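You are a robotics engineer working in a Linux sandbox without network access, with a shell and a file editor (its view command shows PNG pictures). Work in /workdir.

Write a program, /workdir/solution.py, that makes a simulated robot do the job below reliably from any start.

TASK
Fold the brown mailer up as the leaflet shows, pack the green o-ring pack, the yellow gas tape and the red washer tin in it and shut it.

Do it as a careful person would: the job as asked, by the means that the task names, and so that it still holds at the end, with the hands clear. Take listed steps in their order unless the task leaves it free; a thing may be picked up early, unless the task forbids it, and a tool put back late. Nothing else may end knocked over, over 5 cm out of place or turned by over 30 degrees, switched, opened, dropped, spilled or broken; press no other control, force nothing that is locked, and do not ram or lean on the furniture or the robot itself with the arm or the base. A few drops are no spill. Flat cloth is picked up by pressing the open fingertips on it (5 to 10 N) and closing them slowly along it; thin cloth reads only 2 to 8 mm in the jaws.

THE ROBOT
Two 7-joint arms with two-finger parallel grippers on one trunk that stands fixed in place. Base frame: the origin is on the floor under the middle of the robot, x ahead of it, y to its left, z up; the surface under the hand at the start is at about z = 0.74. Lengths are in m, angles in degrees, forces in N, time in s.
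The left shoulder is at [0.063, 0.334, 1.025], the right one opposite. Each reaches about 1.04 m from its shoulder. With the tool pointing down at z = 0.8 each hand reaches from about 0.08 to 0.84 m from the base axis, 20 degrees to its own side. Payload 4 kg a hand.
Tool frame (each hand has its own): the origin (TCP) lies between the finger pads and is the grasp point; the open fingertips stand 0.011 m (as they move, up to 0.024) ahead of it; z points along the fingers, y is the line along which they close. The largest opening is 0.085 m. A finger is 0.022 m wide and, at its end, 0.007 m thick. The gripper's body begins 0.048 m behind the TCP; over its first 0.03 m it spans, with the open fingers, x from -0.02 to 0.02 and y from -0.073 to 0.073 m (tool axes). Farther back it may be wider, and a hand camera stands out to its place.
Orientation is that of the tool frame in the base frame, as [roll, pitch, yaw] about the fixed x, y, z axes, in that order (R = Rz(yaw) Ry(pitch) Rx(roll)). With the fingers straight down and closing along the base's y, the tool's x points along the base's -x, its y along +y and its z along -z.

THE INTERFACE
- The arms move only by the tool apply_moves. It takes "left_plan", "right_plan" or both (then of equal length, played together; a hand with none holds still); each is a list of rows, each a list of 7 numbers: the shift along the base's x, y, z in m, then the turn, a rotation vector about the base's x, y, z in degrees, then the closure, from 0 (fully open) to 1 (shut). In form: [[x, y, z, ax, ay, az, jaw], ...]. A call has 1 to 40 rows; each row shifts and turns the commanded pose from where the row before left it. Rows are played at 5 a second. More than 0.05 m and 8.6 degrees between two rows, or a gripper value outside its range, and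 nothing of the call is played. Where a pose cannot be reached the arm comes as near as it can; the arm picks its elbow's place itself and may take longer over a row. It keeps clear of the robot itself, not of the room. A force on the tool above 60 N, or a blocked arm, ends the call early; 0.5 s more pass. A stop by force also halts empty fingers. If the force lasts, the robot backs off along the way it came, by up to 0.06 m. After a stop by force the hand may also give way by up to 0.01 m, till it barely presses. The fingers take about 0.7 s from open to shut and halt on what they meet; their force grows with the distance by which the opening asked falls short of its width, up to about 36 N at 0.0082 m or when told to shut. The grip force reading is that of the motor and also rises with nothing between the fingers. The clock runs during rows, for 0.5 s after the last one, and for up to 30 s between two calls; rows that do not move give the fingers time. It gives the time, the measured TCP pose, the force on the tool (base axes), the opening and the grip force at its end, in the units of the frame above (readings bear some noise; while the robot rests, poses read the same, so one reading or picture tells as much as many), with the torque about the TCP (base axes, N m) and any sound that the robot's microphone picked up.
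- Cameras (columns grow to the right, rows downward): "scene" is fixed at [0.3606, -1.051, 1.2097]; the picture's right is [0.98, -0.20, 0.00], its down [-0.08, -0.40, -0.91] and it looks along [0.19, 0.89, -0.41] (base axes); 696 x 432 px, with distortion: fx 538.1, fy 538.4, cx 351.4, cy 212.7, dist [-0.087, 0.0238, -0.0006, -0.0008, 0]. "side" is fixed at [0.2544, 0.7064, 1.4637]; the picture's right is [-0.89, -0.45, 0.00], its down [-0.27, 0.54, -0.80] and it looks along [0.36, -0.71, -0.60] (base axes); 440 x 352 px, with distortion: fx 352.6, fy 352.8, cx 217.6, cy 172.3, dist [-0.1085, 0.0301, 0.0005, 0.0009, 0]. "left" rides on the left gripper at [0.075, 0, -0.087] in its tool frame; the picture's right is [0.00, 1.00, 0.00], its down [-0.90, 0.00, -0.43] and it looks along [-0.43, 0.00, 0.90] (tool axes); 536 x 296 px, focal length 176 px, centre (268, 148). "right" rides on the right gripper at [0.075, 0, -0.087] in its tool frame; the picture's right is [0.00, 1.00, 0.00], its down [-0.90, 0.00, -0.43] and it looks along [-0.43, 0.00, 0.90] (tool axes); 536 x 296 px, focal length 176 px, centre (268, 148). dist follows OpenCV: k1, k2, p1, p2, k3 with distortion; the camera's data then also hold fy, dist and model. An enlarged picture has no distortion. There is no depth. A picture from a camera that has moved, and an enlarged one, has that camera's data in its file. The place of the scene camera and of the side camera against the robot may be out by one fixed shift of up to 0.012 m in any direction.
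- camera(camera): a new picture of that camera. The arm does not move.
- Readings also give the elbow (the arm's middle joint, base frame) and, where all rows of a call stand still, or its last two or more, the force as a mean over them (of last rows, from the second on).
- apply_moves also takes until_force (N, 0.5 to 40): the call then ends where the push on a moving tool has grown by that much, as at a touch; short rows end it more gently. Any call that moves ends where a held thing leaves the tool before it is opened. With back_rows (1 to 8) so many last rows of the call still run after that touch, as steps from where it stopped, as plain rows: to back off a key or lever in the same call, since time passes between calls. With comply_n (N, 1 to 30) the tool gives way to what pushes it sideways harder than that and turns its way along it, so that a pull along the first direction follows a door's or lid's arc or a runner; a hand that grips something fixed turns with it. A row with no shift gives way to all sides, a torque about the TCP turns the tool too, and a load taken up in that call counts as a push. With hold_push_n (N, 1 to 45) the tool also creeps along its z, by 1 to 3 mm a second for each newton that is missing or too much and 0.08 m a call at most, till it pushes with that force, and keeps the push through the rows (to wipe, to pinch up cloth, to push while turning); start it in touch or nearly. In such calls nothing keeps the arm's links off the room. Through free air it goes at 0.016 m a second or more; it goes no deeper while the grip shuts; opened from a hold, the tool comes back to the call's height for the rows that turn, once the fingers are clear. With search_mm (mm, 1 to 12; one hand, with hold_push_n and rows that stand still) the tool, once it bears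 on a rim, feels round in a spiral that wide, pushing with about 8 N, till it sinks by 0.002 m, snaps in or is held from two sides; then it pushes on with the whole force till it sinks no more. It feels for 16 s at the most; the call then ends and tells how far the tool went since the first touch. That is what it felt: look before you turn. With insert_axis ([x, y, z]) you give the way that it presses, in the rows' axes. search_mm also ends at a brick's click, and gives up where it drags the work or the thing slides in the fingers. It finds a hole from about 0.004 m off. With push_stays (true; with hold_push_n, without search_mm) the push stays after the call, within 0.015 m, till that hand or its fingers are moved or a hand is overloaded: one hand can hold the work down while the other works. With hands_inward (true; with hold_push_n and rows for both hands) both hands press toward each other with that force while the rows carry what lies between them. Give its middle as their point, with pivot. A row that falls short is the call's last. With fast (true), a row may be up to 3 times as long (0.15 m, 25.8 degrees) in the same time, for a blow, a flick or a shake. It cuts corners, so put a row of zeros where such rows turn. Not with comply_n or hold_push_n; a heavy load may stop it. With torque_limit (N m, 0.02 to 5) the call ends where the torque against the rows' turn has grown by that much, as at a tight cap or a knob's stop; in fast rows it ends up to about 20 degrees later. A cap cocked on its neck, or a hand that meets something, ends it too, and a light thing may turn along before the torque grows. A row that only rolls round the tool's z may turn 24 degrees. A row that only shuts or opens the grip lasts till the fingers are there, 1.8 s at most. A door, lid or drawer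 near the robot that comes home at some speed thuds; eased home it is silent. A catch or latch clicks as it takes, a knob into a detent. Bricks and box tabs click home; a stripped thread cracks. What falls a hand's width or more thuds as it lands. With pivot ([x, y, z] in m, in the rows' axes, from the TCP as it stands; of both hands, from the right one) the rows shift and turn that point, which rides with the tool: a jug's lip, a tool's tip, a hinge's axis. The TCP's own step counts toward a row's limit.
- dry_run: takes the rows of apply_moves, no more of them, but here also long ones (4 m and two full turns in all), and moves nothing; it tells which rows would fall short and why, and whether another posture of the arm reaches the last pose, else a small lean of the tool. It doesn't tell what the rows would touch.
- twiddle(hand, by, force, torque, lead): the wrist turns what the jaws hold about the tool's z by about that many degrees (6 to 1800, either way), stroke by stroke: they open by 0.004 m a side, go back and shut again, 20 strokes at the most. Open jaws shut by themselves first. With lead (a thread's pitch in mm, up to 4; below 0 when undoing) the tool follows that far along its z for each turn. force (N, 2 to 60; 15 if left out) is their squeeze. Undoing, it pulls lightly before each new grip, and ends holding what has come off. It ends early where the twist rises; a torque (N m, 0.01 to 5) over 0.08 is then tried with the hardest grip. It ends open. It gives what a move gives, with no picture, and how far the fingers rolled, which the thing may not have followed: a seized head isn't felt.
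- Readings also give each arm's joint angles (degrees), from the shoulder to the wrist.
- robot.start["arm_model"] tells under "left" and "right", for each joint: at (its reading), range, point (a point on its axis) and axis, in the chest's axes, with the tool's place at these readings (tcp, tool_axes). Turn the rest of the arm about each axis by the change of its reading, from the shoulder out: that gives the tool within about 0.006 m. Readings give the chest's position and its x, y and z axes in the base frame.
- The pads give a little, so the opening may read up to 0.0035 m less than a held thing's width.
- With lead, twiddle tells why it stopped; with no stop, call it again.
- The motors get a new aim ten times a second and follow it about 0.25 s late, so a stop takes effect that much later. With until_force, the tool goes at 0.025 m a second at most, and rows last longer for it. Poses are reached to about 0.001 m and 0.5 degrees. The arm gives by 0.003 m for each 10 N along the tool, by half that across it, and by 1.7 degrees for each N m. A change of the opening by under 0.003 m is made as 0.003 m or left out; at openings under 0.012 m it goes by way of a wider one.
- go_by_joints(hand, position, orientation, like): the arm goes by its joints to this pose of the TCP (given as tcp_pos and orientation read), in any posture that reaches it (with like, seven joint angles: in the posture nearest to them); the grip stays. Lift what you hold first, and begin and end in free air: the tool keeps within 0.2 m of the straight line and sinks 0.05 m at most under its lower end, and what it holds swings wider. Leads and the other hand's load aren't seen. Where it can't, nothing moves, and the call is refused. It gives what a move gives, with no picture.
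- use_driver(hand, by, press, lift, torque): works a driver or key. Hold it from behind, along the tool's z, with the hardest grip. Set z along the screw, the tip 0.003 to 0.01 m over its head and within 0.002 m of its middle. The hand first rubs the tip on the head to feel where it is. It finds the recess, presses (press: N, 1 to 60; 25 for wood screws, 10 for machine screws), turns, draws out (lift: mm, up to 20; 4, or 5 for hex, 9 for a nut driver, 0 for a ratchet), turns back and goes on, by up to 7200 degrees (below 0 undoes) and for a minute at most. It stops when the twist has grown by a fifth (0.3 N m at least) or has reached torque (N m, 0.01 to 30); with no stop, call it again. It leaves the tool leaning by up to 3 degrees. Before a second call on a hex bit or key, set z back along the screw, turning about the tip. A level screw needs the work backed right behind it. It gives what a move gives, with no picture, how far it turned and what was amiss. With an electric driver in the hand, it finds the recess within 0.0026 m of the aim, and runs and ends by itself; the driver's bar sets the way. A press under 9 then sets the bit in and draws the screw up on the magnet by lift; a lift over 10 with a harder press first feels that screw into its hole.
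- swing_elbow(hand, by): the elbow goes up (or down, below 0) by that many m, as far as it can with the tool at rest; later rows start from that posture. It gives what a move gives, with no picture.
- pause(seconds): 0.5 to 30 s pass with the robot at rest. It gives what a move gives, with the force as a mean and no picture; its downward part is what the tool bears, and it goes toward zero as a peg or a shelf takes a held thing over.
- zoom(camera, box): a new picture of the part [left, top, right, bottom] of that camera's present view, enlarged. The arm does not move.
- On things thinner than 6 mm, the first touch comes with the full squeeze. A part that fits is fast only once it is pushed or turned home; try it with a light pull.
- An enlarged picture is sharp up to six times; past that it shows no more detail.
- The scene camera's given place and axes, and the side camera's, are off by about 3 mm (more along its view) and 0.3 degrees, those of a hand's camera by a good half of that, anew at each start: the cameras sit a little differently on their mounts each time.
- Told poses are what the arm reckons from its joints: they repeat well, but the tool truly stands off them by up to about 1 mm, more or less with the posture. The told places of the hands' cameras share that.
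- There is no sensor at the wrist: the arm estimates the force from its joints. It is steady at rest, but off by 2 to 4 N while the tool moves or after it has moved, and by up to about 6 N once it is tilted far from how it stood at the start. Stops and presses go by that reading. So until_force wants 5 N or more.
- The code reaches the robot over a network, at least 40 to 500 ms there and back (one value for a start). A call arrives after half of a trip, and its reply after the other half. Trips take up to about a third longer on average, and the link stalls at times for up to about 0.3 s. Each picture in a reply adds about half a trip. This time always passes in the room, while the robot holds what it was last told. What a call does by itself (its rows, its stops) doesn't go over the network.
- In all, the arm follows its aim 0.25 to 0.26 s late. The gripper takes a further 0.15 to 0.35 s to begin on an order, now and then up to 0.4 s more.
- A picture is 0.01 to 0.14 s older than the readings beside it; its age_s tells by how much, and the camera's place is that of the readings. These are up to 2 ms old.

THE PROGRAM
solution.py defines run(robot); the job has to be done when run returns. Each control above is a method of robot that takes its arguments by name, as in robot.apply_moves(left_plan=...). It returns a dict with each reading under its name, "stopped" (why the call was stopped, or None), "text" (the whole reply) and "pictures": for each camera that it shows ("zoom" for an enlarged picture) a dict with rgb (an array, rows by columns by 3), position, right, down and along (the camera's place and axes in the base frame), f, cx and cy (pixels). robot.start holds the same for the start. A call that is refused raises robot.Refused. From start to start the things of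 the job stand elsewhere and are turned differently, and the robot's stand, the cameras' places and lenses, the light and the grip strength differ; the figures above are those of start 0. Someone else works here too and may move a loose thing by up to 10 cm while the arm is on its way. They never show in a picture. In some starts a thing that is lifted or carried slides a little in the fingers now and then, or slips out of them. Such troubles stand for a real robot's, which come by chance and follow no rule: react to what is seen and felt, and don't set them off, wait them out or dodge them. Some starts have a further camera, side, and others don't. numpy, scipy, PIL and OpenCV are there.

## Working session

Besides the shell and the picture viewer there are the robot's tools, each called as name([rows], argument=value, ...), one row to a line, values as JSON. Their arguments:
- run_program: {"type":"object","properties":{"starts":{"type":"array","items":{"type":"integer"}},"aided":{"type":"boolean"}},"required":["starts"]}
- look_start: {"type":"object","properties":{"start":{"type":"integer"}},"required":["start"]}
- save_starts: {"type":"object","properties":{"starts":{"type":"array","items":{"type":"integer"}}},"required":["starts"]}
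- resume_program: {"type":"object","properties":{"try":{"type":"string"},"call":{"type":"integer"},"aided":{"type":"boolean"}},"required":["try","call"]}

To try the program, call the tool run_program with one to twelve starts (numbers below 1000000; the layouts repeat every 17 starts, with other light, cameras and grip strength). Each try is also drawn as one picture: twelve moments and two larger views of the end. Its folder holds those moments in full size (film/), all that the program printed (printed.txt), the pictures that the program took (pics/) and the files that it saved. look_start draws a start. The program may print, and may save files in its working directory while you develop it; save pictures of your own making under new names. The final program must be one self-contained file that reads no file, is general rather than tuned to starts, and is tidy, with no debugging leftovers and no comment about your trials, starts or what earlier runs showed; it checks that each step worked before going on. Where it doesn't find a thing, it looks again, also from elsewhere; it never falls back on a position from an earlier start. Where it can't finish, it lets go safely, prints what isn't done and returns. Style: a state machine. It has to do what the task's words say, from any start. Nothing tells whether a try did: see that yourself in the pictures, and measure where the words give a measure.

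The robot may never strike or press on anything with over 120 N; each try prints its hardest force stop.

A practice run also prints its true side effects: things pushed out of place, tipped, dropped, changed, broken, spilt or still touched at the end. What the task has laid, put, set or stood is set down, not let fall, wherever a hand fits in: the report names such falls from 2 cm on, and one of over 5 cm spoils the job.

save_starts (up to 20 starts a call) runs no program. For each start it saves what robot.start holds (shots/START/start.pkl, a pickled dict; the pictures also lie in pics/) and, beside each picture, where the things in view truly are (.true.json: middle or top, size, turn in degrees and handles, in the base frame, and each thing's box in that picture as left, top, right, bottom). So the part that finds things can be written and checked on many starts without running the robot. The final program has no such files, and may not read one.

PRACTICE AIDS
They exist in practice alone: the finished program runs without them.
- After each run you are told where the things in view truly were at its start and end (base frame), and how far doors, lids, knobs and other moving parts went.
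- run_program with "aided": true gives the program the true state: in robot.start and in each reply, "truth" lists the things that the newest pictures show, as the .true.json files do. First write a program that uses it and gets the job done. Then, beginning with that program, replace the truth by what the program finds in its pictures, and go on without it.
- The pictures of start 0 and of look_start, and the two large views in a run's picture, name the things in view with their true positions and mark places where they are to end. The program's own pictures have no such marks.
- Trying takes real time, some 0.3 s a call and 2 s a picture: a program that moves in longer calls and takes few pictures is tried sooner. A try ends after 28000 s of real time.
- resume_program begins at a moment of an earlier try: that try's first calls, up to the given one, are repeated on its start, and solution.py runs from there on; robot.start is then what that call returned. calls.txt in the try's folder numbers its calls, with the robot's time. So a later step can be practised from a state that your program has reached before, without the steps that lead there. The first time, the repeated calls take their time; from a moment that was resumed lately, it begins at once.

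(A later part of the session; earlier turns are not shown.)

```bash
cd /workdir; cat src/e_job.py
```

```text
# ---------------------------------------------------------------------------------- the job

BASE = Place(0, 0, 0)
HOME = Place(530, 0, -90)
PARK = {s: Pose(vec(440, -300 * s, 1020), attitude(0, 0, 180), 0.0) for s in SIDES}
LOOKOUT = {s: Pose(vec(395, -260 * s, 1145), attitude(180, 15, 180), 0.0) for s in SIDES}
CELLS = np.dstack([*np.meshgrid(*TABLE_GRID, indexing="ij"),
                   np.full([len(axis) for axis in TABLE_GRID], TABLE)])


def room_around(mask):
    """For each cell of TABLE_GRID the distance to the nearest one in mask."""
    return 4.0 * cv2.distanceTransform((~mask).astype(np.uint8), cv2.DIST_L2, 5)


def cell_of(place):
    return tuple(np.abs(axis - value).argmin() for axis, value in zip(TABLE_GRID, (place.x, place.y)))


def is_near(place, goal):
    return np.all(np.abs(place.offset_to(goal)) < (7, 10, 2.5))


def radius_of(name):
    return np.linalg.norm(rim(name), axis=1).max()


def work_zone():
    """Where the hands come down low while they fold the mailer at HOME."""
    u, v, _ = np.abs(HOME.from_base(CELLS)).transpose(2, 0, 1)
    return ((u < 380) & (v < 75)) | ((u < 290) & (v < 150)) | (footprint(HOME, TABLE_GRID) > 0)


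def way_home(place, clutter):
    """The places through which the blank is dragged to HOME clear of clutter, and what it sweeps."""
    ways = []
    spin = wrap(HOME.yaw - place.yaw)
    for dx, dy in ((0, 0), (0, -40), (-30, -80), (0, 40)):
        for by in (spin, spin - 360 * np.sign(spin)):
            pivot = Place(HOME.x + dx, HOME.y + dy, place.yaw)
            if (dx, dy, by) == (0, 0, spin) and abs(by) < 45:
                stops = [pivot.moved(0, 0, by)]
            else:
                stops = [pivot] + [pivot.moved(0, 0, a) for a in steps(0, by, 75)] + [HOME]
            swept, last = 0, place
            for stop in stops:
                for share in np.linspace(0, 1, 16):
                    swept |= footprint(last.moved(*(share * last.offset_to(stop))), TABLE_GRID)
                last = stop
            near = np.sum(clutter & (room_around(swept > 0) < 25))
            ways.append((near + abs(by) / 10 + np.hypot(dx, dy) / 20 + len(stops), stops, swept > 0))
    return min(ways, key=lambda way: way[0])[1:]


def ear_axes(wall, ear):
    """For the right back ear: the directions out along it, up its wall and off its inner face."""
    (cw, sw), (ce, se) = cos_sin(wall), cos_sin(ear)
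    inward = vec(0, -sw, cw)
    return X * ce + inward * se, vec(0, cw, sw), inward * ce - X * se


def flap_sweep(angle, radius):
    """Where a finger's pad lies on a flap bent by angle: beyond its crease, and off the panel."""
    c, s = cos_sin(angle)
    return radius * c + HALF * s, radius * s - HALF * c - np.interp(angle, (75, 105), (7, 0))


EAR_ROOT = vec(95, 59, HALF)
LID_HINGE = vec(0, 59, 70.4)
WING_GRIP, WING_HEIGHT = attitude(0, 80, 180), 76
BERTHS = {PACK: (0, -24), TAPE: (20, 29), TIN: (-22, 29)}


class GiveUp(Exception):
    """A step has failed too often."""


class Job:
    """The state machine. Each state does one step, checks it and returns the next state."""

    def __init__(self, robot):
        self.rig = Rig(robot)
        self.mailer = None
        self.unsure = {}
        self.goods = {}
        self.bare = self.clutter = None
        self.tries = {}
        self.locked = []
        self.packed = []

    def attempt(self, what, most):
        self.tries[what] = self.tries.get(what, 0) + 1
        if self.tries[what] > most:
            raise GiveUp(f"could not {what}")

    def note(self, tag, *sides):
        pass

    # ---- moves and looks that all states share

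    def tip(self, side, point, rot, gap=0.0, finger=0, end=BACK):
        return tip_pose(self.mailer.place, side, point, rot, gap, finger, end)

    def reorient(self, side, pose, flipped=False):
        """At the parking place, takes up the posture from which a straight move leads to pose."""
        rig, arm = self.rig, self.rig.arms[side]
        if np.linalg.norm(rig.aim[side].pos - PARK[side].pos) > 3:
            rig.move(side, [rig.aim[side]._replace(pos=PARK[side].pos)], rest=0)
        ready = pose._replace(pos=PARK[side].pos)
        joints = arm.solve(ready, arm.posture(pose, flipped)[0])[0]
        if np.abs(joints - rig.read(side, "joint angles")).max() > 25:
            rig.jump(side, ready, joints)
        rig.move(side, [ready], rest=0)

    def park(self, *sides):
        for side in sides:
            aim = self.rig.aim[side]
            if (np.linalg.norm(aim.pos - PARK[side].pos) > 1 or aim.gap > 0
                    or np.linalg.norm(turn_between(aim.rot, PARK[side].rot)) > 1):
                self.reorient(side, PARK[side])

    def close_views(self, sides=SIDES):
        rots, shifts = self.mailer.frames()
        outline = np.vstack([panel.outline @ rot.T + shift
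                             for panel, rot, shift in zip(PANELS.values(), rots, shifts)])
        views = [self.rig.view(side, outline) for side in sides]
        for view in views:
            view.find_edges(self.mailer.place.origin)
        return views

    def expect(self, name, bend, low, high):
        """Notes how a crease should come out of a step, and how it might."""
        self.mailer.bends[name], self.unsure[name] = bend, (low, high)

    def look(self, sides=SIDES):
        """Parks these hands and measures the mailer anew with their cameras."""
        self.park(*sides)
        self.mailer, quality = track(self.mailer, self.close_views(sides), self.unsure)
        self.note(f"look {quality:.2f}")
        self.unsure = {}

    def hold_floor(self, side, spot, camera, gap, force):
        """Presses that hand's fingertips on the floor panel and leaves them there."""
        def over(height):
            return self.tip(side, (*spot, CARD + height), attitude(0, 0, camera), gap)

        self.reorient(side, over(100))
        self.rig.move(side, [over(170), over(100)])
        self.look([-side])
        self.rig.move(side, [over(100), over(5)])
        self.rig.move(side, [self.rig.aim[side]], rest=6, hold_push_n=force, push_stays=True)
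        self.note("hold", side)

    def let_go_of_floor(self, side):
        self.rig.settle(side)
        self.rig.move(side, [raised(self.rig.aim[side], 170)])

    # ---- finding things and making room

    def survey(self):
        """Finds the blank and the goods, from further places if need be."""
        self.goods = {}
        for shift in ((0, 0, 0), (90, 0, 0), (0, 130, -40), (60, -90, -60)):
            self.rig.move_both({s: [LOOKOUT[s]._replace(pos=LOOKOUT[s].pos + vec(1, -s, 1) * shift)]
                                for s in SIDES}, rest=2)
            views = [self.rig.view(side) for side in SIDES]
            self.mailer = find_blank(views)
            self.bare, self.clutter = table_map(views)
            for name in GOODS:
                match, place = max((find_good(name, view) for view in views), key=lambda f: f[0])
                if match > 0.65:
                    self.goods[name] = place
            votes = support(self.mailer, views)
            if len(votes) > 200 and votes.mean() > 0.5 and len(self.goods) == len(GOODS):
                return self.make_room
        raise Setback("the blank or one of the goods is not to be seen")

    def make_room(self):
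        """Moves one of the goods out of the way of the blank and the hands, or else the blank."""
        clutter = self.clutter & (CELLS[..., 0] > 460)
        for place in self.goods.values():
            clutter &= np.linalg.norm(CELLS - place.origin, axis=2) > 60
        stops, swept = way_home(self.mailer.place, clutter)
        room = room_around(swept | work_zone())
        for name, place in self.goods.items():
            if room[cell_of(place)] < radius_of(name) + 5:
                self.attempt(f"move the {name} aside", 5)
                self.put_aside(name, room)
                self.park(*SIDES)
                return self.survey
        if is_near(self.mailer.place, HOME):
            return self.calibrate
        self.attempt("square the blank to the robot", 10)
        for stop in stops:
            if not is_near(self.mailer.place, stop):
                self.drag(stop)
        return self.survey

    def drag(self, goal):
        """Presses both hands' fingertips on the blank and slides it to goal."""
        rig, start = self.rig, self.mailer.place
        way = start.offset_to(goal)
        hands = Place(start.x, start.y, -90 - way[2] / 2)

        def press(side, share, height=0.0):
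            return tip_pose(hands.moved(*(share * way)), side, (115, 0, CARD + height),
                            attitude(0, 0, 255))

        rig.move_both({s: [press(s, 0, 60), press(s, 0, 4)] for s in SIDES})
        rig.move_both({s: [rig.aim[s]] for s in SIDES}, rest=8, hold_push_n=8)
        depth = {s: rig.aim[s].pos[2] - press(s, 0).pos[2] for s in SIDES}
        give = 5 / (np.hypot(*way[:2]) + 115 * np.radians(abs(way[2])))
        rig.move_both({s: [press(s, share, depth[s]) for share in steps(0, 1 + give, 0.1)]
                       for s in SIDES}, step=12, swing=5, rest=2, hold_push_n=8)
        rig.move_both({s: [press(s, 1, depth[s]), press(s, 1, 60)] for s in SIDES})
        self.mailer = Mailer(goal)
        self.note("drag")

    def calibrate(self):
        """Looks at the flat blank from opposite sides to learn how the cameras are mounted."""
        self.park(*SIDES)
        views = self.close_views()
        for side in SIDES:
            across = tip_pose(HOME, side, (170, 100, 300), attitude(0, 0, 90))
            self.reorient(side, across)
            self.rig.move(side, [across], rest=2)
            views += self.close_views([side])
        self.mailer = refine(search_place(self.mailer, views, 10, 2), views)
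        if support(self.mailer, views).mean() < 0.45:
            return self.survey
        self.mailer = refine(self.mailer, views, mounts=list(self.rig.mounts.values()))
        return self.lift_ears

    # ---- handling the goods

    def reachable(self, side, poses):
        """Whether the arm can go through these poses without changing its posture."""
        arm = self.rig.arms[side]
        joints, miss = arm.posture(poses[0])
        for last, pose in zip(poses, poses[1:]):
            spin = turn_between(last.rot, pose.rot)
            for share in (0.25, 0.5, 0.75, 1):
                between = Pose(last.pos + share * (pose.pos - last.pos), turn(spin, share) @ last.rot, 0)
                joints, more, _ = arm.solve(between, joints, 20)
                cramped = np.minimum(joints - arm.low, arm.high - joints).min() < 6
                miss = max(miss, more + 10 * cramped)
        return miss < 1.5

    def choose_grip(self, name, side, leans, widths, onward):
        """The handiest grip on one of the goods from which onward(grip) can be reached."""
        place, good = self.goods[name], GOODS[name]
        others = [(other.origin, radius_of(n)) for n, other in self.goods.items() if n != name]
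        options = []
        for width in widths:
            if name == PACK:
                headings = place.yaw + 90 * (width == good.length) + vec(0, 180)
            else:
                headings = np.arange(0, 360, 20)
            for heading in headings:
                frame = Place(place.x, place.y, heading)
                fingers = frame.to_base([(0, s * (width / 2 + 13), 0) for s in (1, -1)])
                room = min([12] + [np.linalg.norm(fingers - p, axis=1).min() - r - 12 for p, r in others])
                for lean in leans:
                    grip = tip_pose(frame, RIGHT, (0, 0, 3.5 + abs(lean) / 8), attitude(0, lean, 0), width)
                    cost = abs(wrap(heading - 180)) / 30 + 20 * leans.index(lean) - 3 * room
                    options.append((cost, len(options), grip))
        for _, _, grip in sorted(options):
            if self.reachable(side, [raised(grip, 70), grip, *onward(grip)]):
                return grip
        return None

    def pick(self, name, side, leans, widths, onward):
        """Looks at one of the goods from close above, grips it and returns that grip."""
        rig = self.rig
        for _ in range(4):
            grip, believed = self.choose_grip(name, side, leans, widths, onward), self.goods[name]
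            if grip is None:
                return None
            wide = min(grip.gap + 18, OPEN)
            self.reorient(side, raised(grip, 70)._replace(gap=OPEN))
            rig.move(side, [raised(grip, 160)._replace(gap=OPEN)], rest=0)
            for height in (70, 32):
                rig.move(side, [raised(grip, height)._replace(gap=OPEN)], rest=2)
                match, place = find_good(name, rig.view(side))
                self.note(f"{name} {match:.2f}")
                if match < 0.6:
                    raise Setback(f"the {name} is not where it was")
                self.goods[name] = place
                off = believed.offset_to(place) * (1, 1, 0) + (0, 0, 0.5 * (name == PACK)) * wrap(
                    2 * (place.yaw - believed.yaw)) * np.ones(3)
                if np.hypot(*off[:2]) > 20 or abs(off[2]) > 15:
                    rig.move(side, [raised(rig.aim[side], 100)])
                    break
                grip = Pose(grip.pos + vec(*off[:2], 0), turn(Z, off[2]) @ grip.rot, grip.gap)
                believed = place
            else:
                rig.move(side, [raised(grip, 24)._replace(gap=wide)], rest=2)
                words = rig.move(side, [grip._replace(gap=wide)], step=6, until_force=12)
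                if rig.pose(side).pos[2] > grip.pos[2] + 3:
                    raise Setback(f"a finger came down on the {name}")
                rig.grip(side, grip.gap - 6, rest=5)
                self.note("gripped", side)
                return grip
        raise Setback(f"the {name} does not stay in its place")

    def carry(self, name, side, poses, **options):
        """Moves the hand that holds one of the goods, and checks that it still does."""
        gap = self.rig.aim[side].gap
        self.rig.move(side, [pose._replace(gap=gap) for pose in poses], carrying=True, **options)
        self.note("carried", side)
        if self.rig.gap(side) < gap + 1.5:
            raise Setback(f"the {name} is not in the hand")

    def set_down(self, name, side, pose):
        self.carry(name, side, [raised(pose, 10)], step=15)
        self.rig.move(side, [raised(pose, -2)._replace(gap=self.rig.aim[side].gap)], step=4, until_force=6)
        self.rig.grip(side, min(pose.gap + 7, OPEN))
        self.note("set down", side)

    def put_aside(self, name, room):
        """Moves one of the goods, just above the table, to the nearest place with enough room."""
        place, size = self.goods[name], radius_of(name)
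        side = RIGHT if place.y < 0 else LEFT
        reach = np.linalg.norm((CELLS - self.rig.arms[side].points[1])[..., :2], axis=2)
        lack = (np.maximum(size + 25 - room, 0) + 3 * np.maximum(size + 20 - room_around(~self.bare), 0)
                + np.maximum(np.abs(reach - 520) - 130, 0) + np.maximum(side * CELLS[..., 1] + 150, 0))
        for other, there in self.goods.items():
            if other != name:
                lack += 2 * np.maximum(size + radius_of(other) + 35
                                       - np.linalg.norm(CELLS - there.origin, axis=2), 0)
        cost = 10 * lack + np.linalg.norm(CELLS - place.origin, axis=2)
        spot = CELLS[np.unravel_index(cost.argmin(), cost.shape)]

        def onward(grip):
            return [raised(grip, 22), raised(grip._replace(pos=grip.pos + spot - self.goods[name].origin), 22)]

        grip = self.pick(name, side, (0, 18, -18), {GOODS[name].width, GOODS[name].length}, onward)
        if grip is None:
            raise GiveUp(f"the {name} is out of reach")
        way = onward(grip)
        self.carry(name, side, way[:1], step=10)
        self.carry(name, side, way[1:], step=25)
        self.set_down(name, side, raised(way[1], -22))
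        self.rig.move(side, [raised(self.rig.aim[side], 120)])
        self.goods[name] = Place(*spot[:2], self.goods[name].yaw)

    # ---- folding the tray

    def pad_lift(self, side, end, hinge, edge, v, top, camera):
        """Raises a panel that lies flat: the pad of the outer, open finger presses on its cut
        edge, towards the crease at u = hinge, and swings it up by friction."""
        rig = self.rig
        outer = np.sign(attitude(0, 0, camera)[0, 1])

        def pad(u, w, lean=5):
            return self.tip(side, (u, v, w), attitude(0, lean, camera), OPEN, outer, end)

        self.reorient(side, pad(edge + 6, 80))
        rig.move(side, [pad(edge + 6, 80), pad(edge + 6, 6)])
        rig.move(side, [pad(edge + 6, -4)], step=2, rest=0, until_force=5)
        table = rig.pose(side).pos[2] - pad(0, 0).pos[2] - 0.2
        rig.move(side, [pad(edge + 6, table), pad(edge - 5, table)], step=3)
        self.note(f"preload {table:.1f}", side)
        radius = edge - hinge - 5
        angles = np.r_[np.arange(2, 12, 2), np.arange(13, top + 1, 4)]
        rig.move(side, [pad(hinge + radius * c, table + radius * s, np.interp(a, (8, top), (5, 25)))
                        for a, c, s in zip(angles, *cos_sin(angles))])
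        self.note("lifted", side)
        return pad

    def lift_ears(self):
        """Bends the right ears up a little: they are the handles of the front and back walls."""
        bends = self.mailer.bends
        ends = [end for end in (BACK, FRONT)
                if bends[f"{END[end]} wall"] < 20 and bends[f"right {END[end]} ear"] < 22]
        if not ends:
            return self.raise_walls
        self.attempt("lift the ears off the table", 4)
        self.hold_floor(LEFT, (20, 0), 90, OPEN, 25)
        for end in ends:
            self.expect(f"right {END[end]} ear", 36, 0, 70)
            pad = self.pad_lift(RIGHT, end, 95, 150, 88, 77, 90 * end)
            self.rig.move(RIGHT, [pad(125, 62, 25), pad(170, 70, 25), pad(180, 100, 25)])
        self.let_go_of_floor(LEFT)
        self.look()
        return self.lift_ears

    def raise_walls(self):
        """Pinches a wall's ear and bends the wall far over, so that it springs back to upright."""
        rig, bends = self.rig, self.mailer.bends
        ends = [end for end in (BACK, FRONT) if bends[f"{END[end]} wall"] < 70]
        if not ends:
            return self.fold_ears
        end, name = ends[0], END[ends[0]]
        wall, ear = bends[f"{name} wall"], bends[f"right {name} ear"]
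        if wall < 20 and ear < 22:
            return self.lift_ears
        self.attempt(f"raise the {name} wall", 4)

        def pinch(angle, gap=0.0, out=0.0):
            tilt = ear if angle == wall else np.interp(angle, (0, 60, 90, 125, 140, 150, 160, 170),
                                                       (min(ear, 40), 18, 5, -8, -18, -36, -55, -70))
            along, up, _ = ear_axes(angle, tilt)
            rot = np.c_[up, np.cross(-along, up), -along]
            rot = turn(rot[:, 1], 22) @ rot
            point = EAR_ROOT + 28 * along + 34 * up - out * rot[:, 2]
            return self.tip(RIGHT, point, rot, gap, end=end)

        outside = raised(pinch(wall, 26, 100), 80)
        self.reorient(RIGHT, outside, flipped=True)
        rig.move(RIGHT, [outside, pinch(wall, 26, 45)], rest=0)
        rig.move(RIGHT, [pinch(wall, 26)], step=20)
        rig.grip(RIGHT, 0, rest=5)
        self.note("pinched", RIGHT)
        self.expect(f"{name} wall", 90, 0, 120)
        for side in SIDES:
            self.expect(f"{HAND[side]} {name} ear", -10, -50, 50)
        self.expect("lid", bends["lid"], -20, 20)
        reached = wall
        for goal in (140, 150, 155, 160, 165):
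            rig.move(RIGHT, [pinch(angle) for angle in steps(reached, goal, 5)], rest=2)
            reached = goal
            if rig.read(RIGHT, "ft_force")[2] > 20:
                break
        self.note(f"over {reached}", RIGHT)
        rig.move(RIGHT, [pinch(angle) for angle in steps(reached, 92, 5)], rest=2)
        rig.grip(RIGHT, 22)
        rig.move(RIGHT, [pinch(92, 22, 60), raised(pinch(92, 22, 140), 70)])
        self.look()
        return self.raise_walls

    def fold_ears(self):
        """Sweeps the ears of one side far inwards, so that they spring back to square."""
        rig = self.rig
        todo = [(side, end) for side in SIDES for end in (FRONT, BACK)
                if self.mailer.bends[f"{HAND[side]} {END[end]} ear"] < 72]
        if not todo:
            return self.straighten_walls
        side, reach_in = todo[0][0], attitude(0, 50, 270)
        self.attempt(f"fold the {HAND[side]} ears in", 4)
        self.hold_floor(-side, (12, -5), 270, OPEN, 20)
        self.reorient(side, self.tip(side, (235, -115, 130), reach_in))
        rig.move(side, [self.tip(side, (235, -60, 130), reach_in)], rest=0)
        for end in [end for s, end in todo if s == side]:
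            name = f"{HAND[side]} {END[end]} ear"
            wall, first = self.mailer.bends[f"{END[end]} wall"], -35

            def behind(angle, off=0):
                along, up, inward = ear_axes(wall, angle)
                off += HALF + np.abs(cos_sin(angle)) @ (11, 4.5)
                point = (EAR_ROOT + 38 * along + 13 * up - off * inward) * (1, end, 1)
                swerve = np.interp(angle, (90, 150), (0, -12)) if end == BACK else 0
                return self.tip(side, point, attitude(swerve, 50, 270))

            self.expect(name, 87, -40, 110)
            self.expect(f"{END[end]} wall", wall - 4, 60, 104)
            rig.move(side, [self.tip(side, (200, 115 * end, 50), reach_in),
                            self.tip(side, (175, 115 * end, 20), reach_in), behind(first, 6)])
            self.note("behind", side)
            rig.move(side, [behind(angle) for angle in steps(first, 170, 10)], step=10)
            self.note("swept", side)
            rig.move(side, [behind(angle) for angle in steps(170, 80, 10)]
                     + [self.tip(side, (135, 20 * end, 25), reach_in),
                        self.tip(side, (190, 20 * end, 35), reach_in)], step=20)
        rig.move(side, [self.tip(side, (250, 0, 150), reach_in)])
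        self.let_go_of_floor(-side)
        self.look()
        return self.fold_ears

    def straighten_walls(self):
        """Pushes the front and the back wall upright again, for the sides to fit between them."""
        rig = self.rig
        ends = [end for end in (FRONT, BACK) if self.mailer.bends[f"{END[end]} wall"] < 87.5]
        if not ends:
            return self.roll_sides
        self.attempt("stand the front and back walls upright", 4)
        top = 92 + 3 * self.tries["stand the front and back walls upright"]
        self.hold_floor(LEFT, (20, -12), 270, OPEN, 20)
        for end in ends:
            rot = attitude(10, 70, 90) if end == BACK else attitude(-20, 45, 270)
            name = f"{END[end]} wall"
            first = min(self.mailer.bends[name] - 5, 70)

            def outside(angle, off=0, u=78):
                c, s = cos_sin(angle)
                return self.tip(RIGHT, (u, end * (59 + 52 * c + (10.4 + off) * s),
                                        HALF + 52 * s - (10 + off) * c), rot)

            away = [self.tip(RIGHT, (230, 120 * end, 150), rot), self.tip(RIGHT, (170, 120 * end, 70), rot)]
            self.expect(name, 90, 60, 104)
            self.reorient(RIGHT, away[0])
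            rig.move(RIGHT, away + [outside(first, 8, 110), outside(first, 8), outside(first)])
            rig.move(RIGHT, [outside(85), outside(top)], step=4, rest=3)
            self.note("nudged", RIGHT)
            rig.move(RIGHT, [outside(85), outside(75)], step=5)
            rig.move(RIGHT, away[::-1])
        self.let_go_of_floor(LEFT)
        self.look()
        return self.straighten_walls

    def roll_sides(self):
        """Raises a side, rolls its inner wall over the ears and presses the tabs into the slots."""
        rig, todo = self.rig, [side for side in SIDES if side not in self.locked]
        if not todo:
            return self.pack
        side, v, camera = todo[0], -8, 270
        outer, top, inner = (f"{HAND[side]} {part}" for part in ("outer", "top", "inner"))
        self.attempt(f"lock the {HAND[side]} side wall", 1)
        self.hold_floor(-side, (70, -13), 0, 0.0, 22)
        finger = np.sign(attitude(0, 0, camera)[0, 1])

        def under(u, w, lean, gap=OPEN):
            return self.tip(side, (u, v, w), attitude(0, lean, camera), gap, finger)

        def over(u, w, gap):
            return self.tip(side, (u, v, w), attitude(0, 0, camera), gap, -finger)

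        def astride(w, gap, lean=0, v=v):
            return self.tip(side, (94.2, v, w), attitude(270, lean, camera), gap)

        self.pad_lift(side, BACK, 170.5, 240, v, 81, camera)
        rig.move(side, [under(200, 75, 25), under(255, 75, 35), under(255, 13, 64)])
        self.note("free", side)
        self.expect(outer, 90, 0, 96)
        self.expect(top, 85, 0, 100)
        self.expect(inner, 95, 0, 110)
        angles = np.arange(16, 105, 8)
        rig.move(side, [under(204, 13, 64)] + [under(98 + 97 * c, HALF + 97 * s, np.interp(a, (10, 25), (64, 70)))
                                               for a, c, s in zip(angles, *cos_sin(angles))], step=15)
        self.note("raised", side)
        rig.move(side, [under(75, 96, 70, gap) for gap in steps(OPEN, 0, 12)], rest=2)
        rig.move(side, [under(66, 95, 50, 0), under(60, 91, 25, 0), under(58, 84, 0, 0)], step=10)
        self.note("over", side)
        rig.move(side, [over(58, 84, gap) for gap in steps(0, 70, 10)], rest=2)
        rig.move(side, [over(54, 68, 64), over(54, 58, 52)], step=5, rest=2)
        self.note("level", side)
        rig.move(side, [over(56, 48, 47), over(60, 40, 42)], step=5, rest=2)
        self.note("down", side)
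        words = rig.move(side, [under(102, 28, 0, 38), under(102, 7, 0, 38)], step=10)
        self.note("low", side)
        words += rig.move(side, [under(100, 7, 0, gap) for gap in (32, 26, 20, 16, 12)])
        words += rig.move(side, [astride(7, 0)], rest=4)
        self.note("shut", side)
        if words.count("click") < 2:
            rig.move(side, [astride(7, 14)], rest=2)
            rig.move(side, [astride(20, 14), astride(20, 14, 22, 10)])
            words += rig.move(side, [astride(-2, 14, 22, 10)], step=6, rest=2)
            words += rig.grip(side, 0, rest=3)
            self.note("palm", side)
            words += rig.grip(side, 24)
            rig.move(side, [astride(30, 24, 22, 10)])
        else:
            rig.grip(side, 30)
        rig.move(side, [astride(150, 28)])
        self.let_go_of_floor(-side)
        self.look()
        if words.count("click") >= 2:
            self.locked.append(side)
        return self.roll_sides

    def pack(self):
        return None


def run(robot):
    job = Job(robot)
    state = job.survey
    while state:
        state = state()
```

```bash
cd /workdir; cat dev/b.py dev/debug.py dev/p.sh dev/v.py dev/lib.py; cat dev/steps.py
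```

```text
"""b.py [--resume run call] [--until a,b] [extra.py]: builds a dev solution.py"""
import sys,glob,base64,py_compile
a=sys.argv[1:]; s=''.join(open(f).read() for f in sorted(glob.glob('/workdir/src/[a-e]_*.py')))
if '--final' not in a:
  s+=open('/workdir/dev/debug.py').read()
  while a:
    x=a.pop(0)
    if x=='--resume':
        d=glob.glob('/workdir/runs/'+a.pop(0)+'*')[0]; s+='RESUME=%r\n'%base64.b64encode(open(d+'/c%03d.pkl'%int(a.pop(0)),'rb').read())
    elif x=='--until': s+='UNTIL=%r\n'%(tuple(a.pop(0).split(',')),)
    else: s+=open('/workdir/dev/'+x).read()
open('/workdir/solution.py','w').write(s); py_compile.compile('/workdir/solution.py',doraise=True)

# ======== dev hooks
import pickle, time, base64, traceback
from PIL import Image
np.set_printoptions(precision=1,suppress=True,linewidth=200)
_log=open('log.txt','w')
def print(*a): _log.write(' '.join(' '.join(str(x) for x in a).split())+'\n'); _log.flush()
class D: n=0; fresh={}; things={}; k=0; t0=time.time(); views=[]
TN={'outer':'outer wall','top':'wall top','inner':'inner wall','wing':'lid wing'}
def tname(n):
    p=n.split(); return 'tuck flap' if n=='tuck' else (p[0]+' '+TN[p[1]] if p[-1] in TN else n)
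def short(n): return ''.join(w[0] for w in n.split()) if ' ' in n else n
_call=Rig.call
def call(self,name,**k):
    D.n+=1
    try: r=_call(self,name,**k)
    except Setback: D.n-=1; raise
    if 'truth' in r: D.fresh={t['name'].replace('brown mailer ',''):t for t in r['truth']}; D.things.update(D.fresh); D.seen={**(D.seen if name in('zoom','camera') else {}),**D.fresh}
    x=[l[:170] for l in r['text'].split('\n') if l.startswith(('stopped','heard')) and 'by as much as was asked' not in l or 'out of reach' in l]
    if x: print(f'#{D.n} {name}',x)
    return r
Rig.call=call
_view=Rig.view
def view(self,side,around=None):
    v=_view(self,side,around); D.k+=1
    pickle.dump(dict(side=side,rgb=np.uint8(np.exp(v.logs)-11.5),position=v.eye/1000,right=v.axes[:,0],down=v.axes[:,1],along=v.axes[:,2],f=v.focal,cx=v.centre[0]+.5,cy=v.centre[1]+.5,blockers=v.blockers,mount=v.mount.copy(),truth=dict(D.fresh),things=dict(D.things),n=D.n),open(f'v{D.n:03d}.pkl','wb'))
    return v
Rig.view=view
def true_place(T=None):
    T=T or D.fresh; m=T.get('brown mailer')
    if not m: return None
    P=Place(m['centre'][0]*1000,m['centre'][1]*1000,m['yaw']); a=[(0,0)]; b=[(P.x,P.y)]
    for n,f in (('front wall',(0,-59)),('back wall',(0,59)),('right outer wall',(98,0)),('left outer wall',(-98,0))):
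        if n in T: a.append(f); b.append(np.array(T[n]['pivot'][:2])*1000)
    for sd,h in HAND.items():
        if h+' inner wall' in T and abs(T.get(h+' outer wall',{'now':9})['now'])<0.5 and abs(T.get(h+' wall top',{'now':0})['now'])<1: a.append((174*sd,0)); b.append(np.array(T[h+' inner wall']['pivot'][:2])*1000)
    a=np.array(a,float)@[1,1j]; b=np.array(b)@[1,1j]
    z=np.sum(np.conj(a-a.mean())*(b-b.mean()))+100**2*np.exp(1j*np.radians(m['yaw'])); z/=abs(z); c=b.mean()-z*a.mean()
    return Place(c.real,c.imag,np.degrees(np.angle(z)))
def report(job,tag,hands=()):
    o=f'#{D.n} {tag}'+(f' t={job.rig.reading["t"]:.0f}' if '->' in tag else '')
    for s in hands: o+=f' {HAND[s][0].upper()} lag={job.rig.lag(s)@HOME.axes} F={(job.rig.read(s,"ft_force")@HOME.axes).round().astype(int)} g={job.rig.gap(s):.1f}'
    tp=true_place()
    if job.mailer:
        looked='look' in tag or '->' in tag
        if looked: o+=f' at={HOME.offset_to(job.mailer.place).round()}'
        if tp and (looked or np.abs(tp.offset_to(job.mailer.place)).max()>2): o+=f' err={tp.offset_to(job.mailer.place)}'
        for n in NAMES[1:]:
            t=D.seen.get(tname(n)) if 'look' in tag else D.fresh.get(tname(n)); e=job.mailer.bends[n]
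            if 'look' in tag:
                if t and (abs(t['now']-e)>3 or n in job.unsure): o+=f' {short(n)}={e:.0f}/{t["now"]:.0f}'+'!'*(abs(t['now']-e)>4)
                elif n in job.unsure: o+=f' {short(n)}={e:.0f}/?'
            elif t and abs(t['now']-D.last.get(n,0))>1.5: o+=f' {short(n)}={t["now"]:.0f}'
            if t: D.last[n]=t['now']
    print(o)
D.last={}; D.seen={}
def goods_err(job):
    return ' '.join(f'{n[:3]}@{p.x:.0f},{p.y:.0f}'+(' e=%s'%(Place(*np.array(D.things[n]['centre'][:2])*1000,D.things[n]['yaw']).offset_to(p)[:2]) if n in D.things else '') for n,p in job.goods.items())
def checkpoint(job,state):
    keep={k:v for k,v in vars(job).items() if k!='rig'}
    def flat(x):
        if isinstance(x,Place): return ('Place',x.x,x.y,x.yaw)
        if isinstance(x,Mailer): return ('Mailer',flat(x.place),x.bends)
        if isinstance(x,Pose): return ('Pose',*x)
        if isinstance(x,dict): return {k:flat(v) for k,v in x.items()}
        if callable(x): return ('Method',x.__name__)
        return x
    pickle.dump(dict(job=flat(keep),state=state.__name__,aim=flat(job.rig.aim),mounts=job.rig.mounts,model=D.model,n=D.n),open(f'c{D.n:03d}.pkl','wb'))
def restore(robot,c):
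    def back(x):
        if isinstance(x,dict): return {k:back(v) for k,v in x.items()}
        if isinstance(x,tuple) and x and isinstance(x[0],str):
            if x[0]=='Place': return Place(*x[1:])
            if x[0]=='Mailer': return Mailer(back(x[1]),x[2])
            if x[0]=='Pose': return Pose(*x[1:])
            if x[0]=='Method': return getattr(job,x[1])
        return x
    robot.start['arm_model']=c['model']; D.n=c['n']
    if 'left_tcp_pos' not in robot.start: robot.start.update(robot.pause(seconds=0.5)); D.n+=1
    job=Job(robot); vars(job).update(back(c['job'])); job.rig.aim=back(c['aim']); job.rig.mounts=c['mounts']
    return job,getattr(job,c['state'])
def snap(job,name,half=250,cam='scene'):
    if not hasattr(D,cam): setattr(D,cam,job.rig.call('camera',camera=cam)['pictures'][cam])
    c=getattr(D,cam); d=job.mailer.place.to_base((0,0,70))/1000-c['position']; z=d@c['along']; H,W=c['rgb'].shape[:2]
    x,y=c['cx']+c['f']*(d@c['right'])/z,c['cy']+c['f']*(d@c['down'])/z; w=half/1000*c['f']/z
    Image.fromarray(job.rig.call('zoom',camera=cam,box=[int(t) for t in(max(0,x-w),max(0,y-w*H/W),min(W,x+w),min(H,y+w*H/W))])['pictures']['zoom']['rgb']).save(name+'.png')
def note(self,tag,*sides): report(self,'  '+tag,sides)
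Job.note=note
RESUME=None; UNTIL=()
def run(robot):
    try:
        if RESUME: job,state=restore(robot,pickle.loads(base64.b64decode(RESUME)))
        else: job=Job(robot); state=job.survey
        D.model=robot.start['arm_model']; D.job=job
        while state and state.__name__ not in UNTIL:
            name=state.__name__
            state=job.step(state) if hasattr(job,'step') else state()
            report(job,name+' -> '+(state.__name__ if state else 'END'))
            if name=='survey': print('   ',goods_err(job))
            if state: checkpoint(job,state)
    except Exception: print(traceback.format_exc()[-900:])
#!/bin/bash
d=$(ls -d /workdir/runs/* | tail -1); cat $d/log.txt | cut -c1-${1:-260}
import sys,glob,os
from PIL import Image,ImageDraw
d=sorted(glob.glob('/workdir/runs/*'))[-1] if sys.argv[1]=='-' else glob.glob('/workdir/runs/'+sys.argv[1]+'*')[0]
sc=float(sys.argv[2]); fs=[f for p in sys.argv[3:] for f in sorted(glob.glob(f'{d}/{p}.png'),key=lambda f:(len(f),f))]
w,h=int(696*sc),int(434*sc); nc=min(len(fs),max(1,int(1400/w))); W=Image.new('RGB',(w*nc,h*((len(fs)+nc-1)//nc)))
for j,f in enumerate(fs):
    im=Image.open(f).convert('RGB'); im.thumbnail((w,h),Image.LANCZOS)
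    im=im.point(lambda x:255*(x/255)**0.75)
    ImageDraw.Draw(im).text((3,3),os.path.basename(f),fill='yellow'); W.paste(im,((j%nc)*w,(j//nc)*h))
W.save('/tmp/v.png')
import sys,glob,json,pickle,time,os
from PIL import Image
exec(''.join(open(f).read() for f in sorted(glob.glob('/workdir/src/[a-e]_*.py'))))
np.set_printoptions(precision=2,suppress=True,linewidth=200)
NOB=np.array([[0,0,-1e4,1.]])
def overlay(m,v,k=2):
    im=np.clip(np.exp(v.logs)-12,0,255); im=(255*(im/255)**0.8).astype('u1'); im=cv2.resize(im,None,fx=k,fy=k,interpolation=cv2.INTER_CUBIC)
    _,_,px,d=visible_marks(m,v)
    if len(px):
      vt=v.edge_votes(px,d)[0]
      for p,e,t in zip(px,d,vt):
        a=((p-e*1.2+.5)*k-.5)*16; b=((p+e*1.2+.5)*k-.5)*16
        cv2.line(im,tuple(map(int,a)),tuple(map(int,b)),(0,255,255) if t>0.5 else (255,0,255),1,cv2.LINE_AA,4)
    return im
def sheet(ims,nc,path='/tmp/v.png'):
    ims=list(ims)+[ims[0]*0]*(-len(ims)%nc)
    Image.fromarray(np.vstack([np.hstack(ims[i:i+nc]) for i in range(0,len(ims),nc)])).save(path)
_d=open('/workdir/dev/debug.py').read()
class D: fresh={}
exec(_d[_d.index('TN={'):_d.index('_call=Rig')]+_d[_d.index('def true_place'):_d.index('def report')])
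def rundir(r): return glob.glob('/workdir/runs/'+r+'*')[0]
def load(r,n,mounts=None):
    p=pickle.load(open(f'{rundir(r)}/v{n:03d}.pkl','rb')); v=View(p['side'],p,p['mount'] if mounts is None else mounts[p['side']],p['blockers']); v.truth=p['truth']; v.things=p['things']; v.n=n; return v
def ids(r): return sorted(int(os.path.basename(f)[1:-4]) for f in glob.glob(rundir(r)+'/v*.pkl'))

def hold(b,s,P,R,gap=85,f=25):
    F=b.F; P=A(*P)
    jmp(b,s,W(F,s,P+A(0,0,100),R,gap))
    mv(b,s,[W(F,s,P+A(0,0,5),R,gap)])
    b.go(HAND[s],hold=6,hold_push_n=f,push_stays=True)
def unhold(b,s,d=0.1):
    h=HAND[s]; b.cmd[h]=b.pose(h); up(b,s,d)
def ear_axes(th,ph):
    """back wall at th, right ear at ph: along ear, along wall, inner normal"""
    c,s=cs(th); e2=A(0,c,s); n0=A(0,-s,c); cp,sp=cs(ph)
    return A(1,0,0)*cp+n0*sp,e2,n0*cp-A(1,0,0)*sp
def ear_pose(th,ph,beta,a,r,off=0.):
    e1,e2,n=ear_axes(th,ph); cb,sb=cs(beta)
    return A(95,59,1.4)+a*e1+r*e2+off*n,tool(-(cb*e1+sb*e2),-sb*e1+cb*e2)
def mirror(F,s,e):
    def w(P,R,*a,**k):
        P=np.array(P,float)
        if e<0:
            P=MV@P; R=flipv(R)
            if 'f' in k: k['f']=-k['f']
        return W(F,s,P,R,*a,**k)
    return w
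def padlift(b,s,w,hinge,edge,v,top,cam=90,lean1=25):
    R=att(0,5,cam); fo=1 if R[0,1]>0 else -1; L=edge-hinge-5
    q=lambda P,R=R:w(P,R,85,f=fo)
    jmp(b,s,q((edge+6,v,80)))
    mv(b,s,[q((edge+6,v,6))],hold=1)
    mv(b,s,[q((edge+6,v,-3))],step=0.002,until_force=5)
    z0=(b.pose(HAND[s])[0][2]-q((0,0,0))[0][2])*1000-0.2
    mv(b,s,[q((edge+6,v,z0)),q((edge-5,v,z0))],step=0.003,hold=1); st(b,f'preload {z0:.1f}',s)
    wps=[q((hinge+L*cs(a)[0],v,z0+L*cs(a)[1]),att(0,5+max(0,a-8)*(lean1-5)/(top-8),cam)) for a in np.r_[np.arange(2,12,2.),np.arange(13,top+1,4.)]]
    mv(b,s,wps,hold=1); st(b,'lifted',s)
    return q
def raise_ears(b,s):
    F=b.F=tf(b)
    hold(b,-s,(20,0,2.8),att(0,0,90))
    for e in(1,-1):
        F=b.F=tf(b); w=mirror(F,s,e)
        q=padlift(b,s,w,95,150,88,77,cam=90*e)
        mv(b,s,[q((125,88,62),att(0,25,90*e)),q((170,88,70),att(0,25,90*e)),q((180,88,100),att(0,25,90*e))]); st(b,'free',s)
    unhold(b,-s); st(b,'unhold')
def wall(b,s,e,top=165,beta=22,ph0=37,a=28,r=34):
    F=b.F=tf(b); w=mirror(F,s,e)
    ph=lambda th:np.interp(th,[0,60,90,125,140,150,160,170],[ph0,18,5,-8,-18,-36,-55,-70])
    P,R=ear_pose(0,ph0,beta,a,r); e1=ear_axes(0,ph0)[0]
    jmp(b,s,w(P+e1*45+A(60,0,120),R,22),flip=True)
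    mv(b,s,[w(P+e1*40,R,22),w(P,R,22)],step=0.02,hold=1); st(b,'around',s)
    mv(b,s,[w(P,R,0)],hold=5); st(b,'pinched',s)
    arc=lambda t0,t1:[w(*ear_pose(th,ph(th),beta,a,r),0.) for th in np.linspace(t0,t1,int(abs(t1-t0)/5)+2)[1:]]
    t0=0
    for t1 in (140,150,155,160,top):
        mv(b,s,arc(t0,t1),hold=2); st(b,str(t1),s); t0=t1
        if b.force(HAND[s])[2]>20: break
    mv(b,s,arc(t0,92),hold=2); st(b,'92',s)
    P,R=ear_pose(92,ph(92),beta,a,r)
    mv(b,s,[w(P,R,22)],hold=4); mv(b,s,[w(P-R[:,2]*60,R,22),w(P+A(130,0,120),R,22)],hold=1); b.snap_at('side',F(0,e*30,50),0.25,f's{e+1}'); st(b,'free',s)
def ears(b,s,top=170,ph0=-35):
    F=b.F=tf(b)
    hold(b,-s,(12,-5,2.8),att(0,0,270),f=20)
    for e in(-1,1):
        F=b.F=tf(b)
        th=b.things['back wall' if e>0 else 'front wall']['now']
        def q(ph,a=38,off=0,r=13):
            e1,e2,n=ear_axes(th,ph); c,sn=cs(ph); t=1.4+11*abs(c)+4.5*abs(sn)+off
            P=A(95,59,1.4)+a*e1+r*e2-t*n; P[1]*=e
            return W(F,s,P,att(-12*np.clip((ph-90)/60,0,1)*(e>0),50,270))
        P=A(175,e*115,20); R=att(0,50,270)
        if e<0: jmp(b,s,W(F,s,P+A(60,0,110),R))
        mv(b,s,[W(F,s,P+A(25,0,30),R),W(F,s,P,R),q(ph0,off=6)],hold=1); st(b,'behind',s)
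        t0=ph0
        for t1 in(top,):
            mv(b,s,[q(t) for t in np.linspace(t0,t1,int((t1-t0)/10)+2)[1:]],step=0.01,hold=1); st(b,str(t1),s); t0=t1
        mv(b,s,[q(t) for t in np.arange(top-10,79,-10)]+[W(F,s,(135,e*20,25),R),W(F,s,(190,e*20,35),R)],step=0.02,hold=1); b.snap(HAND[-s]); st(b,'free',s)
    mv(b,s,[W(F,s,(250,0,150),R)])
    unhold(b,-s,0.2); park(b,-s); st(b,'unhold')
def park(b,s):
    p,R=b.pose(HAND[s]); mv(b,s,[(A(0.45,-s*0.33,1.0),R,None)])
def side(b,s):
    F=b.F=tf(b); v=-8; cam=270
    hold(b,-s,(70,-13,2.8),att(0,0,0),gap=0,f=22); st(b,'hold'); F=b.F=tf(b)
    q=padlift(b,s,mirror(F,s,1),170.5,240,v,81,cam=cam)
    fo=1 if att(0,5,cam)[0,1]>0 else -1
    lo=lambda u,w,al,g=85:W(F,s,(u,v,w),att(0,al,cam),g,f=fo)
    hi=lambda u,w,al,g:W(F,s,(u,v,w),att(0,al,cam),g,f=-fo)
    mv(b,s,[lo(200,75,25),lo(255,75,35),lo(255,13,64)],hold=1); st(b,'free',s)
    wps=[lo(204,13,64)]+[lo(98+97*cs(a)[0],1.4+97*cs(a)[1],np.interp(a,[10,25],[64,70])) for a in np.arange(16,105,8)]
    mv(b,s,wps[:5],step=0.015,hold=1); st(b,'half')
    mv(b,s,wps[5:],step=0.015,hold=1); st(b,'raised'); F=b.F=tf(b)
    mv(b,s,[lo(75,96,70,g) for g in np.linspace(85,0,8)],hold=2); st(b,'closed',s)
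    mv(b,s,[lo(66,95,50,0),lo(60,91,25,0),lo(58,84,0,0)],step=0.01,hold=1); st(b,'over',s)
    mv(b,s,[hi(58,84,0,g) for g in np.linspace(0,70,8)],hold=2); st(b,'straddle',s)
    mv(b,s,[hi(54,68,0,64),hi(54,58,0,52)],step=0.005,hold=2); st(b,'level',s)
    mv(b,s,[hi(56,48,0,47),hi(60,40,0,42)],step=0.005,hold=2); st(b,'down',s)
    mv(b,s,[lo(102,28,0,38),lo(102,7,0,38)],hold=1,step=0.01); st(b,'low',s)
    mv(b,s,[lo(100,7,0,g) for g in(32,26,20,16,12)],hold=1); st(b,'12',s)
    mv(b,s,[W(F,s,(94.5,v,7),att(0,0,cam),0)],hold=4); st(b,'shut',s)
    mv(b,s,[W(F,s,(94,v,7),att(0,0,cam),30)],hold=4); st(b,'open',s)
    up(b,s,0.14); unhold(b,-s,0.15)
def nudge(b,s,e,top=95):
    F=b.F=tf(b)
    R=att(10,70,90) if e>0 else att(-20,45,270)
    def q(th,off=0,u=78):
        c,sn=cs(th); r=52
        return W(F,s,(u,e*(59+r*c+(1.4+9+off)*sn),1.4+r*sn-(10+off)*c),R)
    P=A(170,e*120,70)
    jmp(b,s,W(F,s,P+A(60,0,80),R))
    mv(b,s,[W(F,s,P,R),q(70,8,110),q(70,8),q(70)],hold=1); st(b,'at',s)
    for t in (85,90,top):
        mv(b,s,[q(t)],step=0.005,hold=2); st(b,str(t),s)
    mv(b,s,[q(75)],step=0.005,hold=2); st(b,'back',s)
    mv(b,s,[W(F,s,P,R),W(F,s,P+A(60,0,80),R)]); st(b,'free',s)
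HL=A(0,61,70.4)
def LW(F,s,lam,P,R,gap,toward=None,dz=0):
    """lid frame waypoint; P=(u,d,r); toward: 'in' picks the finger on the lid's inner side"""
    Q=Rx(90-lam); f=0 if toward is None else (-1 if toward=='in' else 1)*np.sign(R[1,1])
    return W(F,s,HL+Q@A(P[0],-P[1],P[2])+A(0,0,dz),Q@R,gap,f=f)
RW=att(0,80,180); RWING=76
def sweep(phi,a):
    c,sn=cs(phi); return a*c+1.4*sn,a*sn-1.4*c-np.interp(phi,[75,105],[7,0])
def wing(b,s,lam=90):
    F=b.F
    def q(phi,a=40,g=85):
        x,d=sweep(phi,a); return LW(F,s,lam,(87+x,d,RWING),RW,g,'in')
    jmp(b,s,LW(F,s,lam,(230,-25,RWING+40),RW,85,'in'))
    mv(b,s,[LW(F,s,lam,(170,-25,RWING),RW,85,'in'),q(-20)],hold=1); st(b,'behind')
    mv(b,s,[q(p) for p in range(-10,91,10)],hold=1); st(b,'90')
    mv(b,s,[q(p,np.interp(p,[90,150],[40,36])) for p in range(100,151,10)],hold=1); st(b,'150')
    mv(b,s,[q(150,36,g) for g in(75,65,55,47,41)]+[LW(F,s,lam,(55,1.4,RWING),RW,g) for g in(30,20,10,0)],hold=4); st(b,'flat')
def unwing(b,s,lam,dz=0):
    F=b.F
    wps=[LW(F,s,lam,(87+24*cs(p)[0],24*cs(p)[1]+1.4,RWING),RW,24*cs(p)[1]+4.5,'in',dz) for p in(160,150,135,120,105,90)]
    mv(b,s,wps+[LW(F,s,lam,(110,25,RWING),RW,30,'in',dz),LW(F,s,lam,(190,25,RWING+20),RW,30,'in',dz)],step=0.01,hold=1); st(b,'wing free')
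def tuck(b,s,u=25):
    F=b.F; R=att(0,0,0)
    def q(phi,a=42,g=85):
        x,d=sweep(phi,a); return LW(F,s,90,(u,d,114+x),R,g,'in')
    mv(b,s,[LW(F,s,90,(u,0,108),R,30)],hold=3)
    mv(b,s,[LW(F,s,90,(u,0,190),R,30),LW(F,s,90,(u,-25,190),R,85,'in')],hold=2)
    mv(b,s,[q(p) for p in range(-20,91,10)],hold=1); st(b,'t90')
    mv(b,s,[q(p) for p in range(100,151,10)],hold=1); st(b,'t150')
    mv(b,s,[q(150,42,g) for g in(70,55,40,30)]+[LW(F,s,90,(u,-2,76),R,18,'out')],hold=3); st(b,'tflat')
    mv(b,s,[q(150,42,g) for g in(30,45,60)]+[q(p,42,60) for p in range(140,69,-10)]+[LW(F,s,90,(u+60,30,200),R,60,'in')],hold=1); st(b,'tfree')
def shut(b,s=1):
    F=b.F; dz=-4
    g=lambda sd,lam:LW(F,sd,lam,(55,1.4,RWING),RW,0,dz=dz)
    both=lambda a,c:b.path(step=0.02,turn=5,hold=1,**{HAND[s]:a,HAND[-s]:c})
    ls=np.arange(90,37,-4.)
    both([g(s,l) for l in ls[:7]],[g(-s,l) for l in ls[:7]]); st(b,'66')
    both([g(s,l) for l in ls[7:]],[g(-s,l) for l in ls[7:]]); st(b,'38')
    unwing(b,s,38)
    R=Rx(-52)@att(0,0,180); G=52
    a=lambda lam,gap,d=-1.4,r=55,R=R:LW(F,s,lam,(15,d,r),R,gap,'out')
    top=lambda gap:(lambda w:(w[0]+A(0,0,0.08),w[1],w[2]))(a(38,gap,r=76))
    mv(b,s,[(lambda w:(w[0]+F.R@A(s*0.14,0,0.02),w[1],w[2]))(top(85))]); st(b,'above')
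    mv(b,s,[top(85),a(38,85,r=76),a(38,70,r=76),a(38,85)],hold=1); st(b,'astride')
    mv(b,s,[a(38,g_) for g_ in(75,65,58,G)],hold=3); st(b,'tucked'); b.snap_at('scene',F(0,0,100),0.25,'s1')
    unwing(b,-s,38); b.snap_at('scene',F(0,0,100),0.25,'s2')
    mv(b,s,[a(l,G) for l in(34,30,26,22)],step=0.005,hold=1); st(b,'22'); b.snap_at('scene',F(0,0,100),0.25,'s2b')
    mv(b,s,[a(22,g_) for g_ in(60,72,85)],hold=2); st(b,'eased')
    up_=lambda lam:Rx(lam-90)@att(270,0,180)
    mv(b,s,[a(l,85,R=up_(l),r=55) for l in(18,14,10,5,0)],step=0.008,hold=1); st(b,'0'); b.snap_at('scene',F(0,0,100),0.25,'s3')
    mv(b,s,[a(0,85,d=6,R=up_(0))],step=0.003,hold=2); st(b,'press')
    mv(b,s,[a(0,85,d=-90,R=up_(0))],step=0.02,hold=2); st(b,'free'); b.snap_at('scene',F(0,0,100),0.25,'s4')
    b.call('pause',seconds=20); b.snap_at('scene',F(0,0,100),0.25,'s5'); st(b,'later')
```

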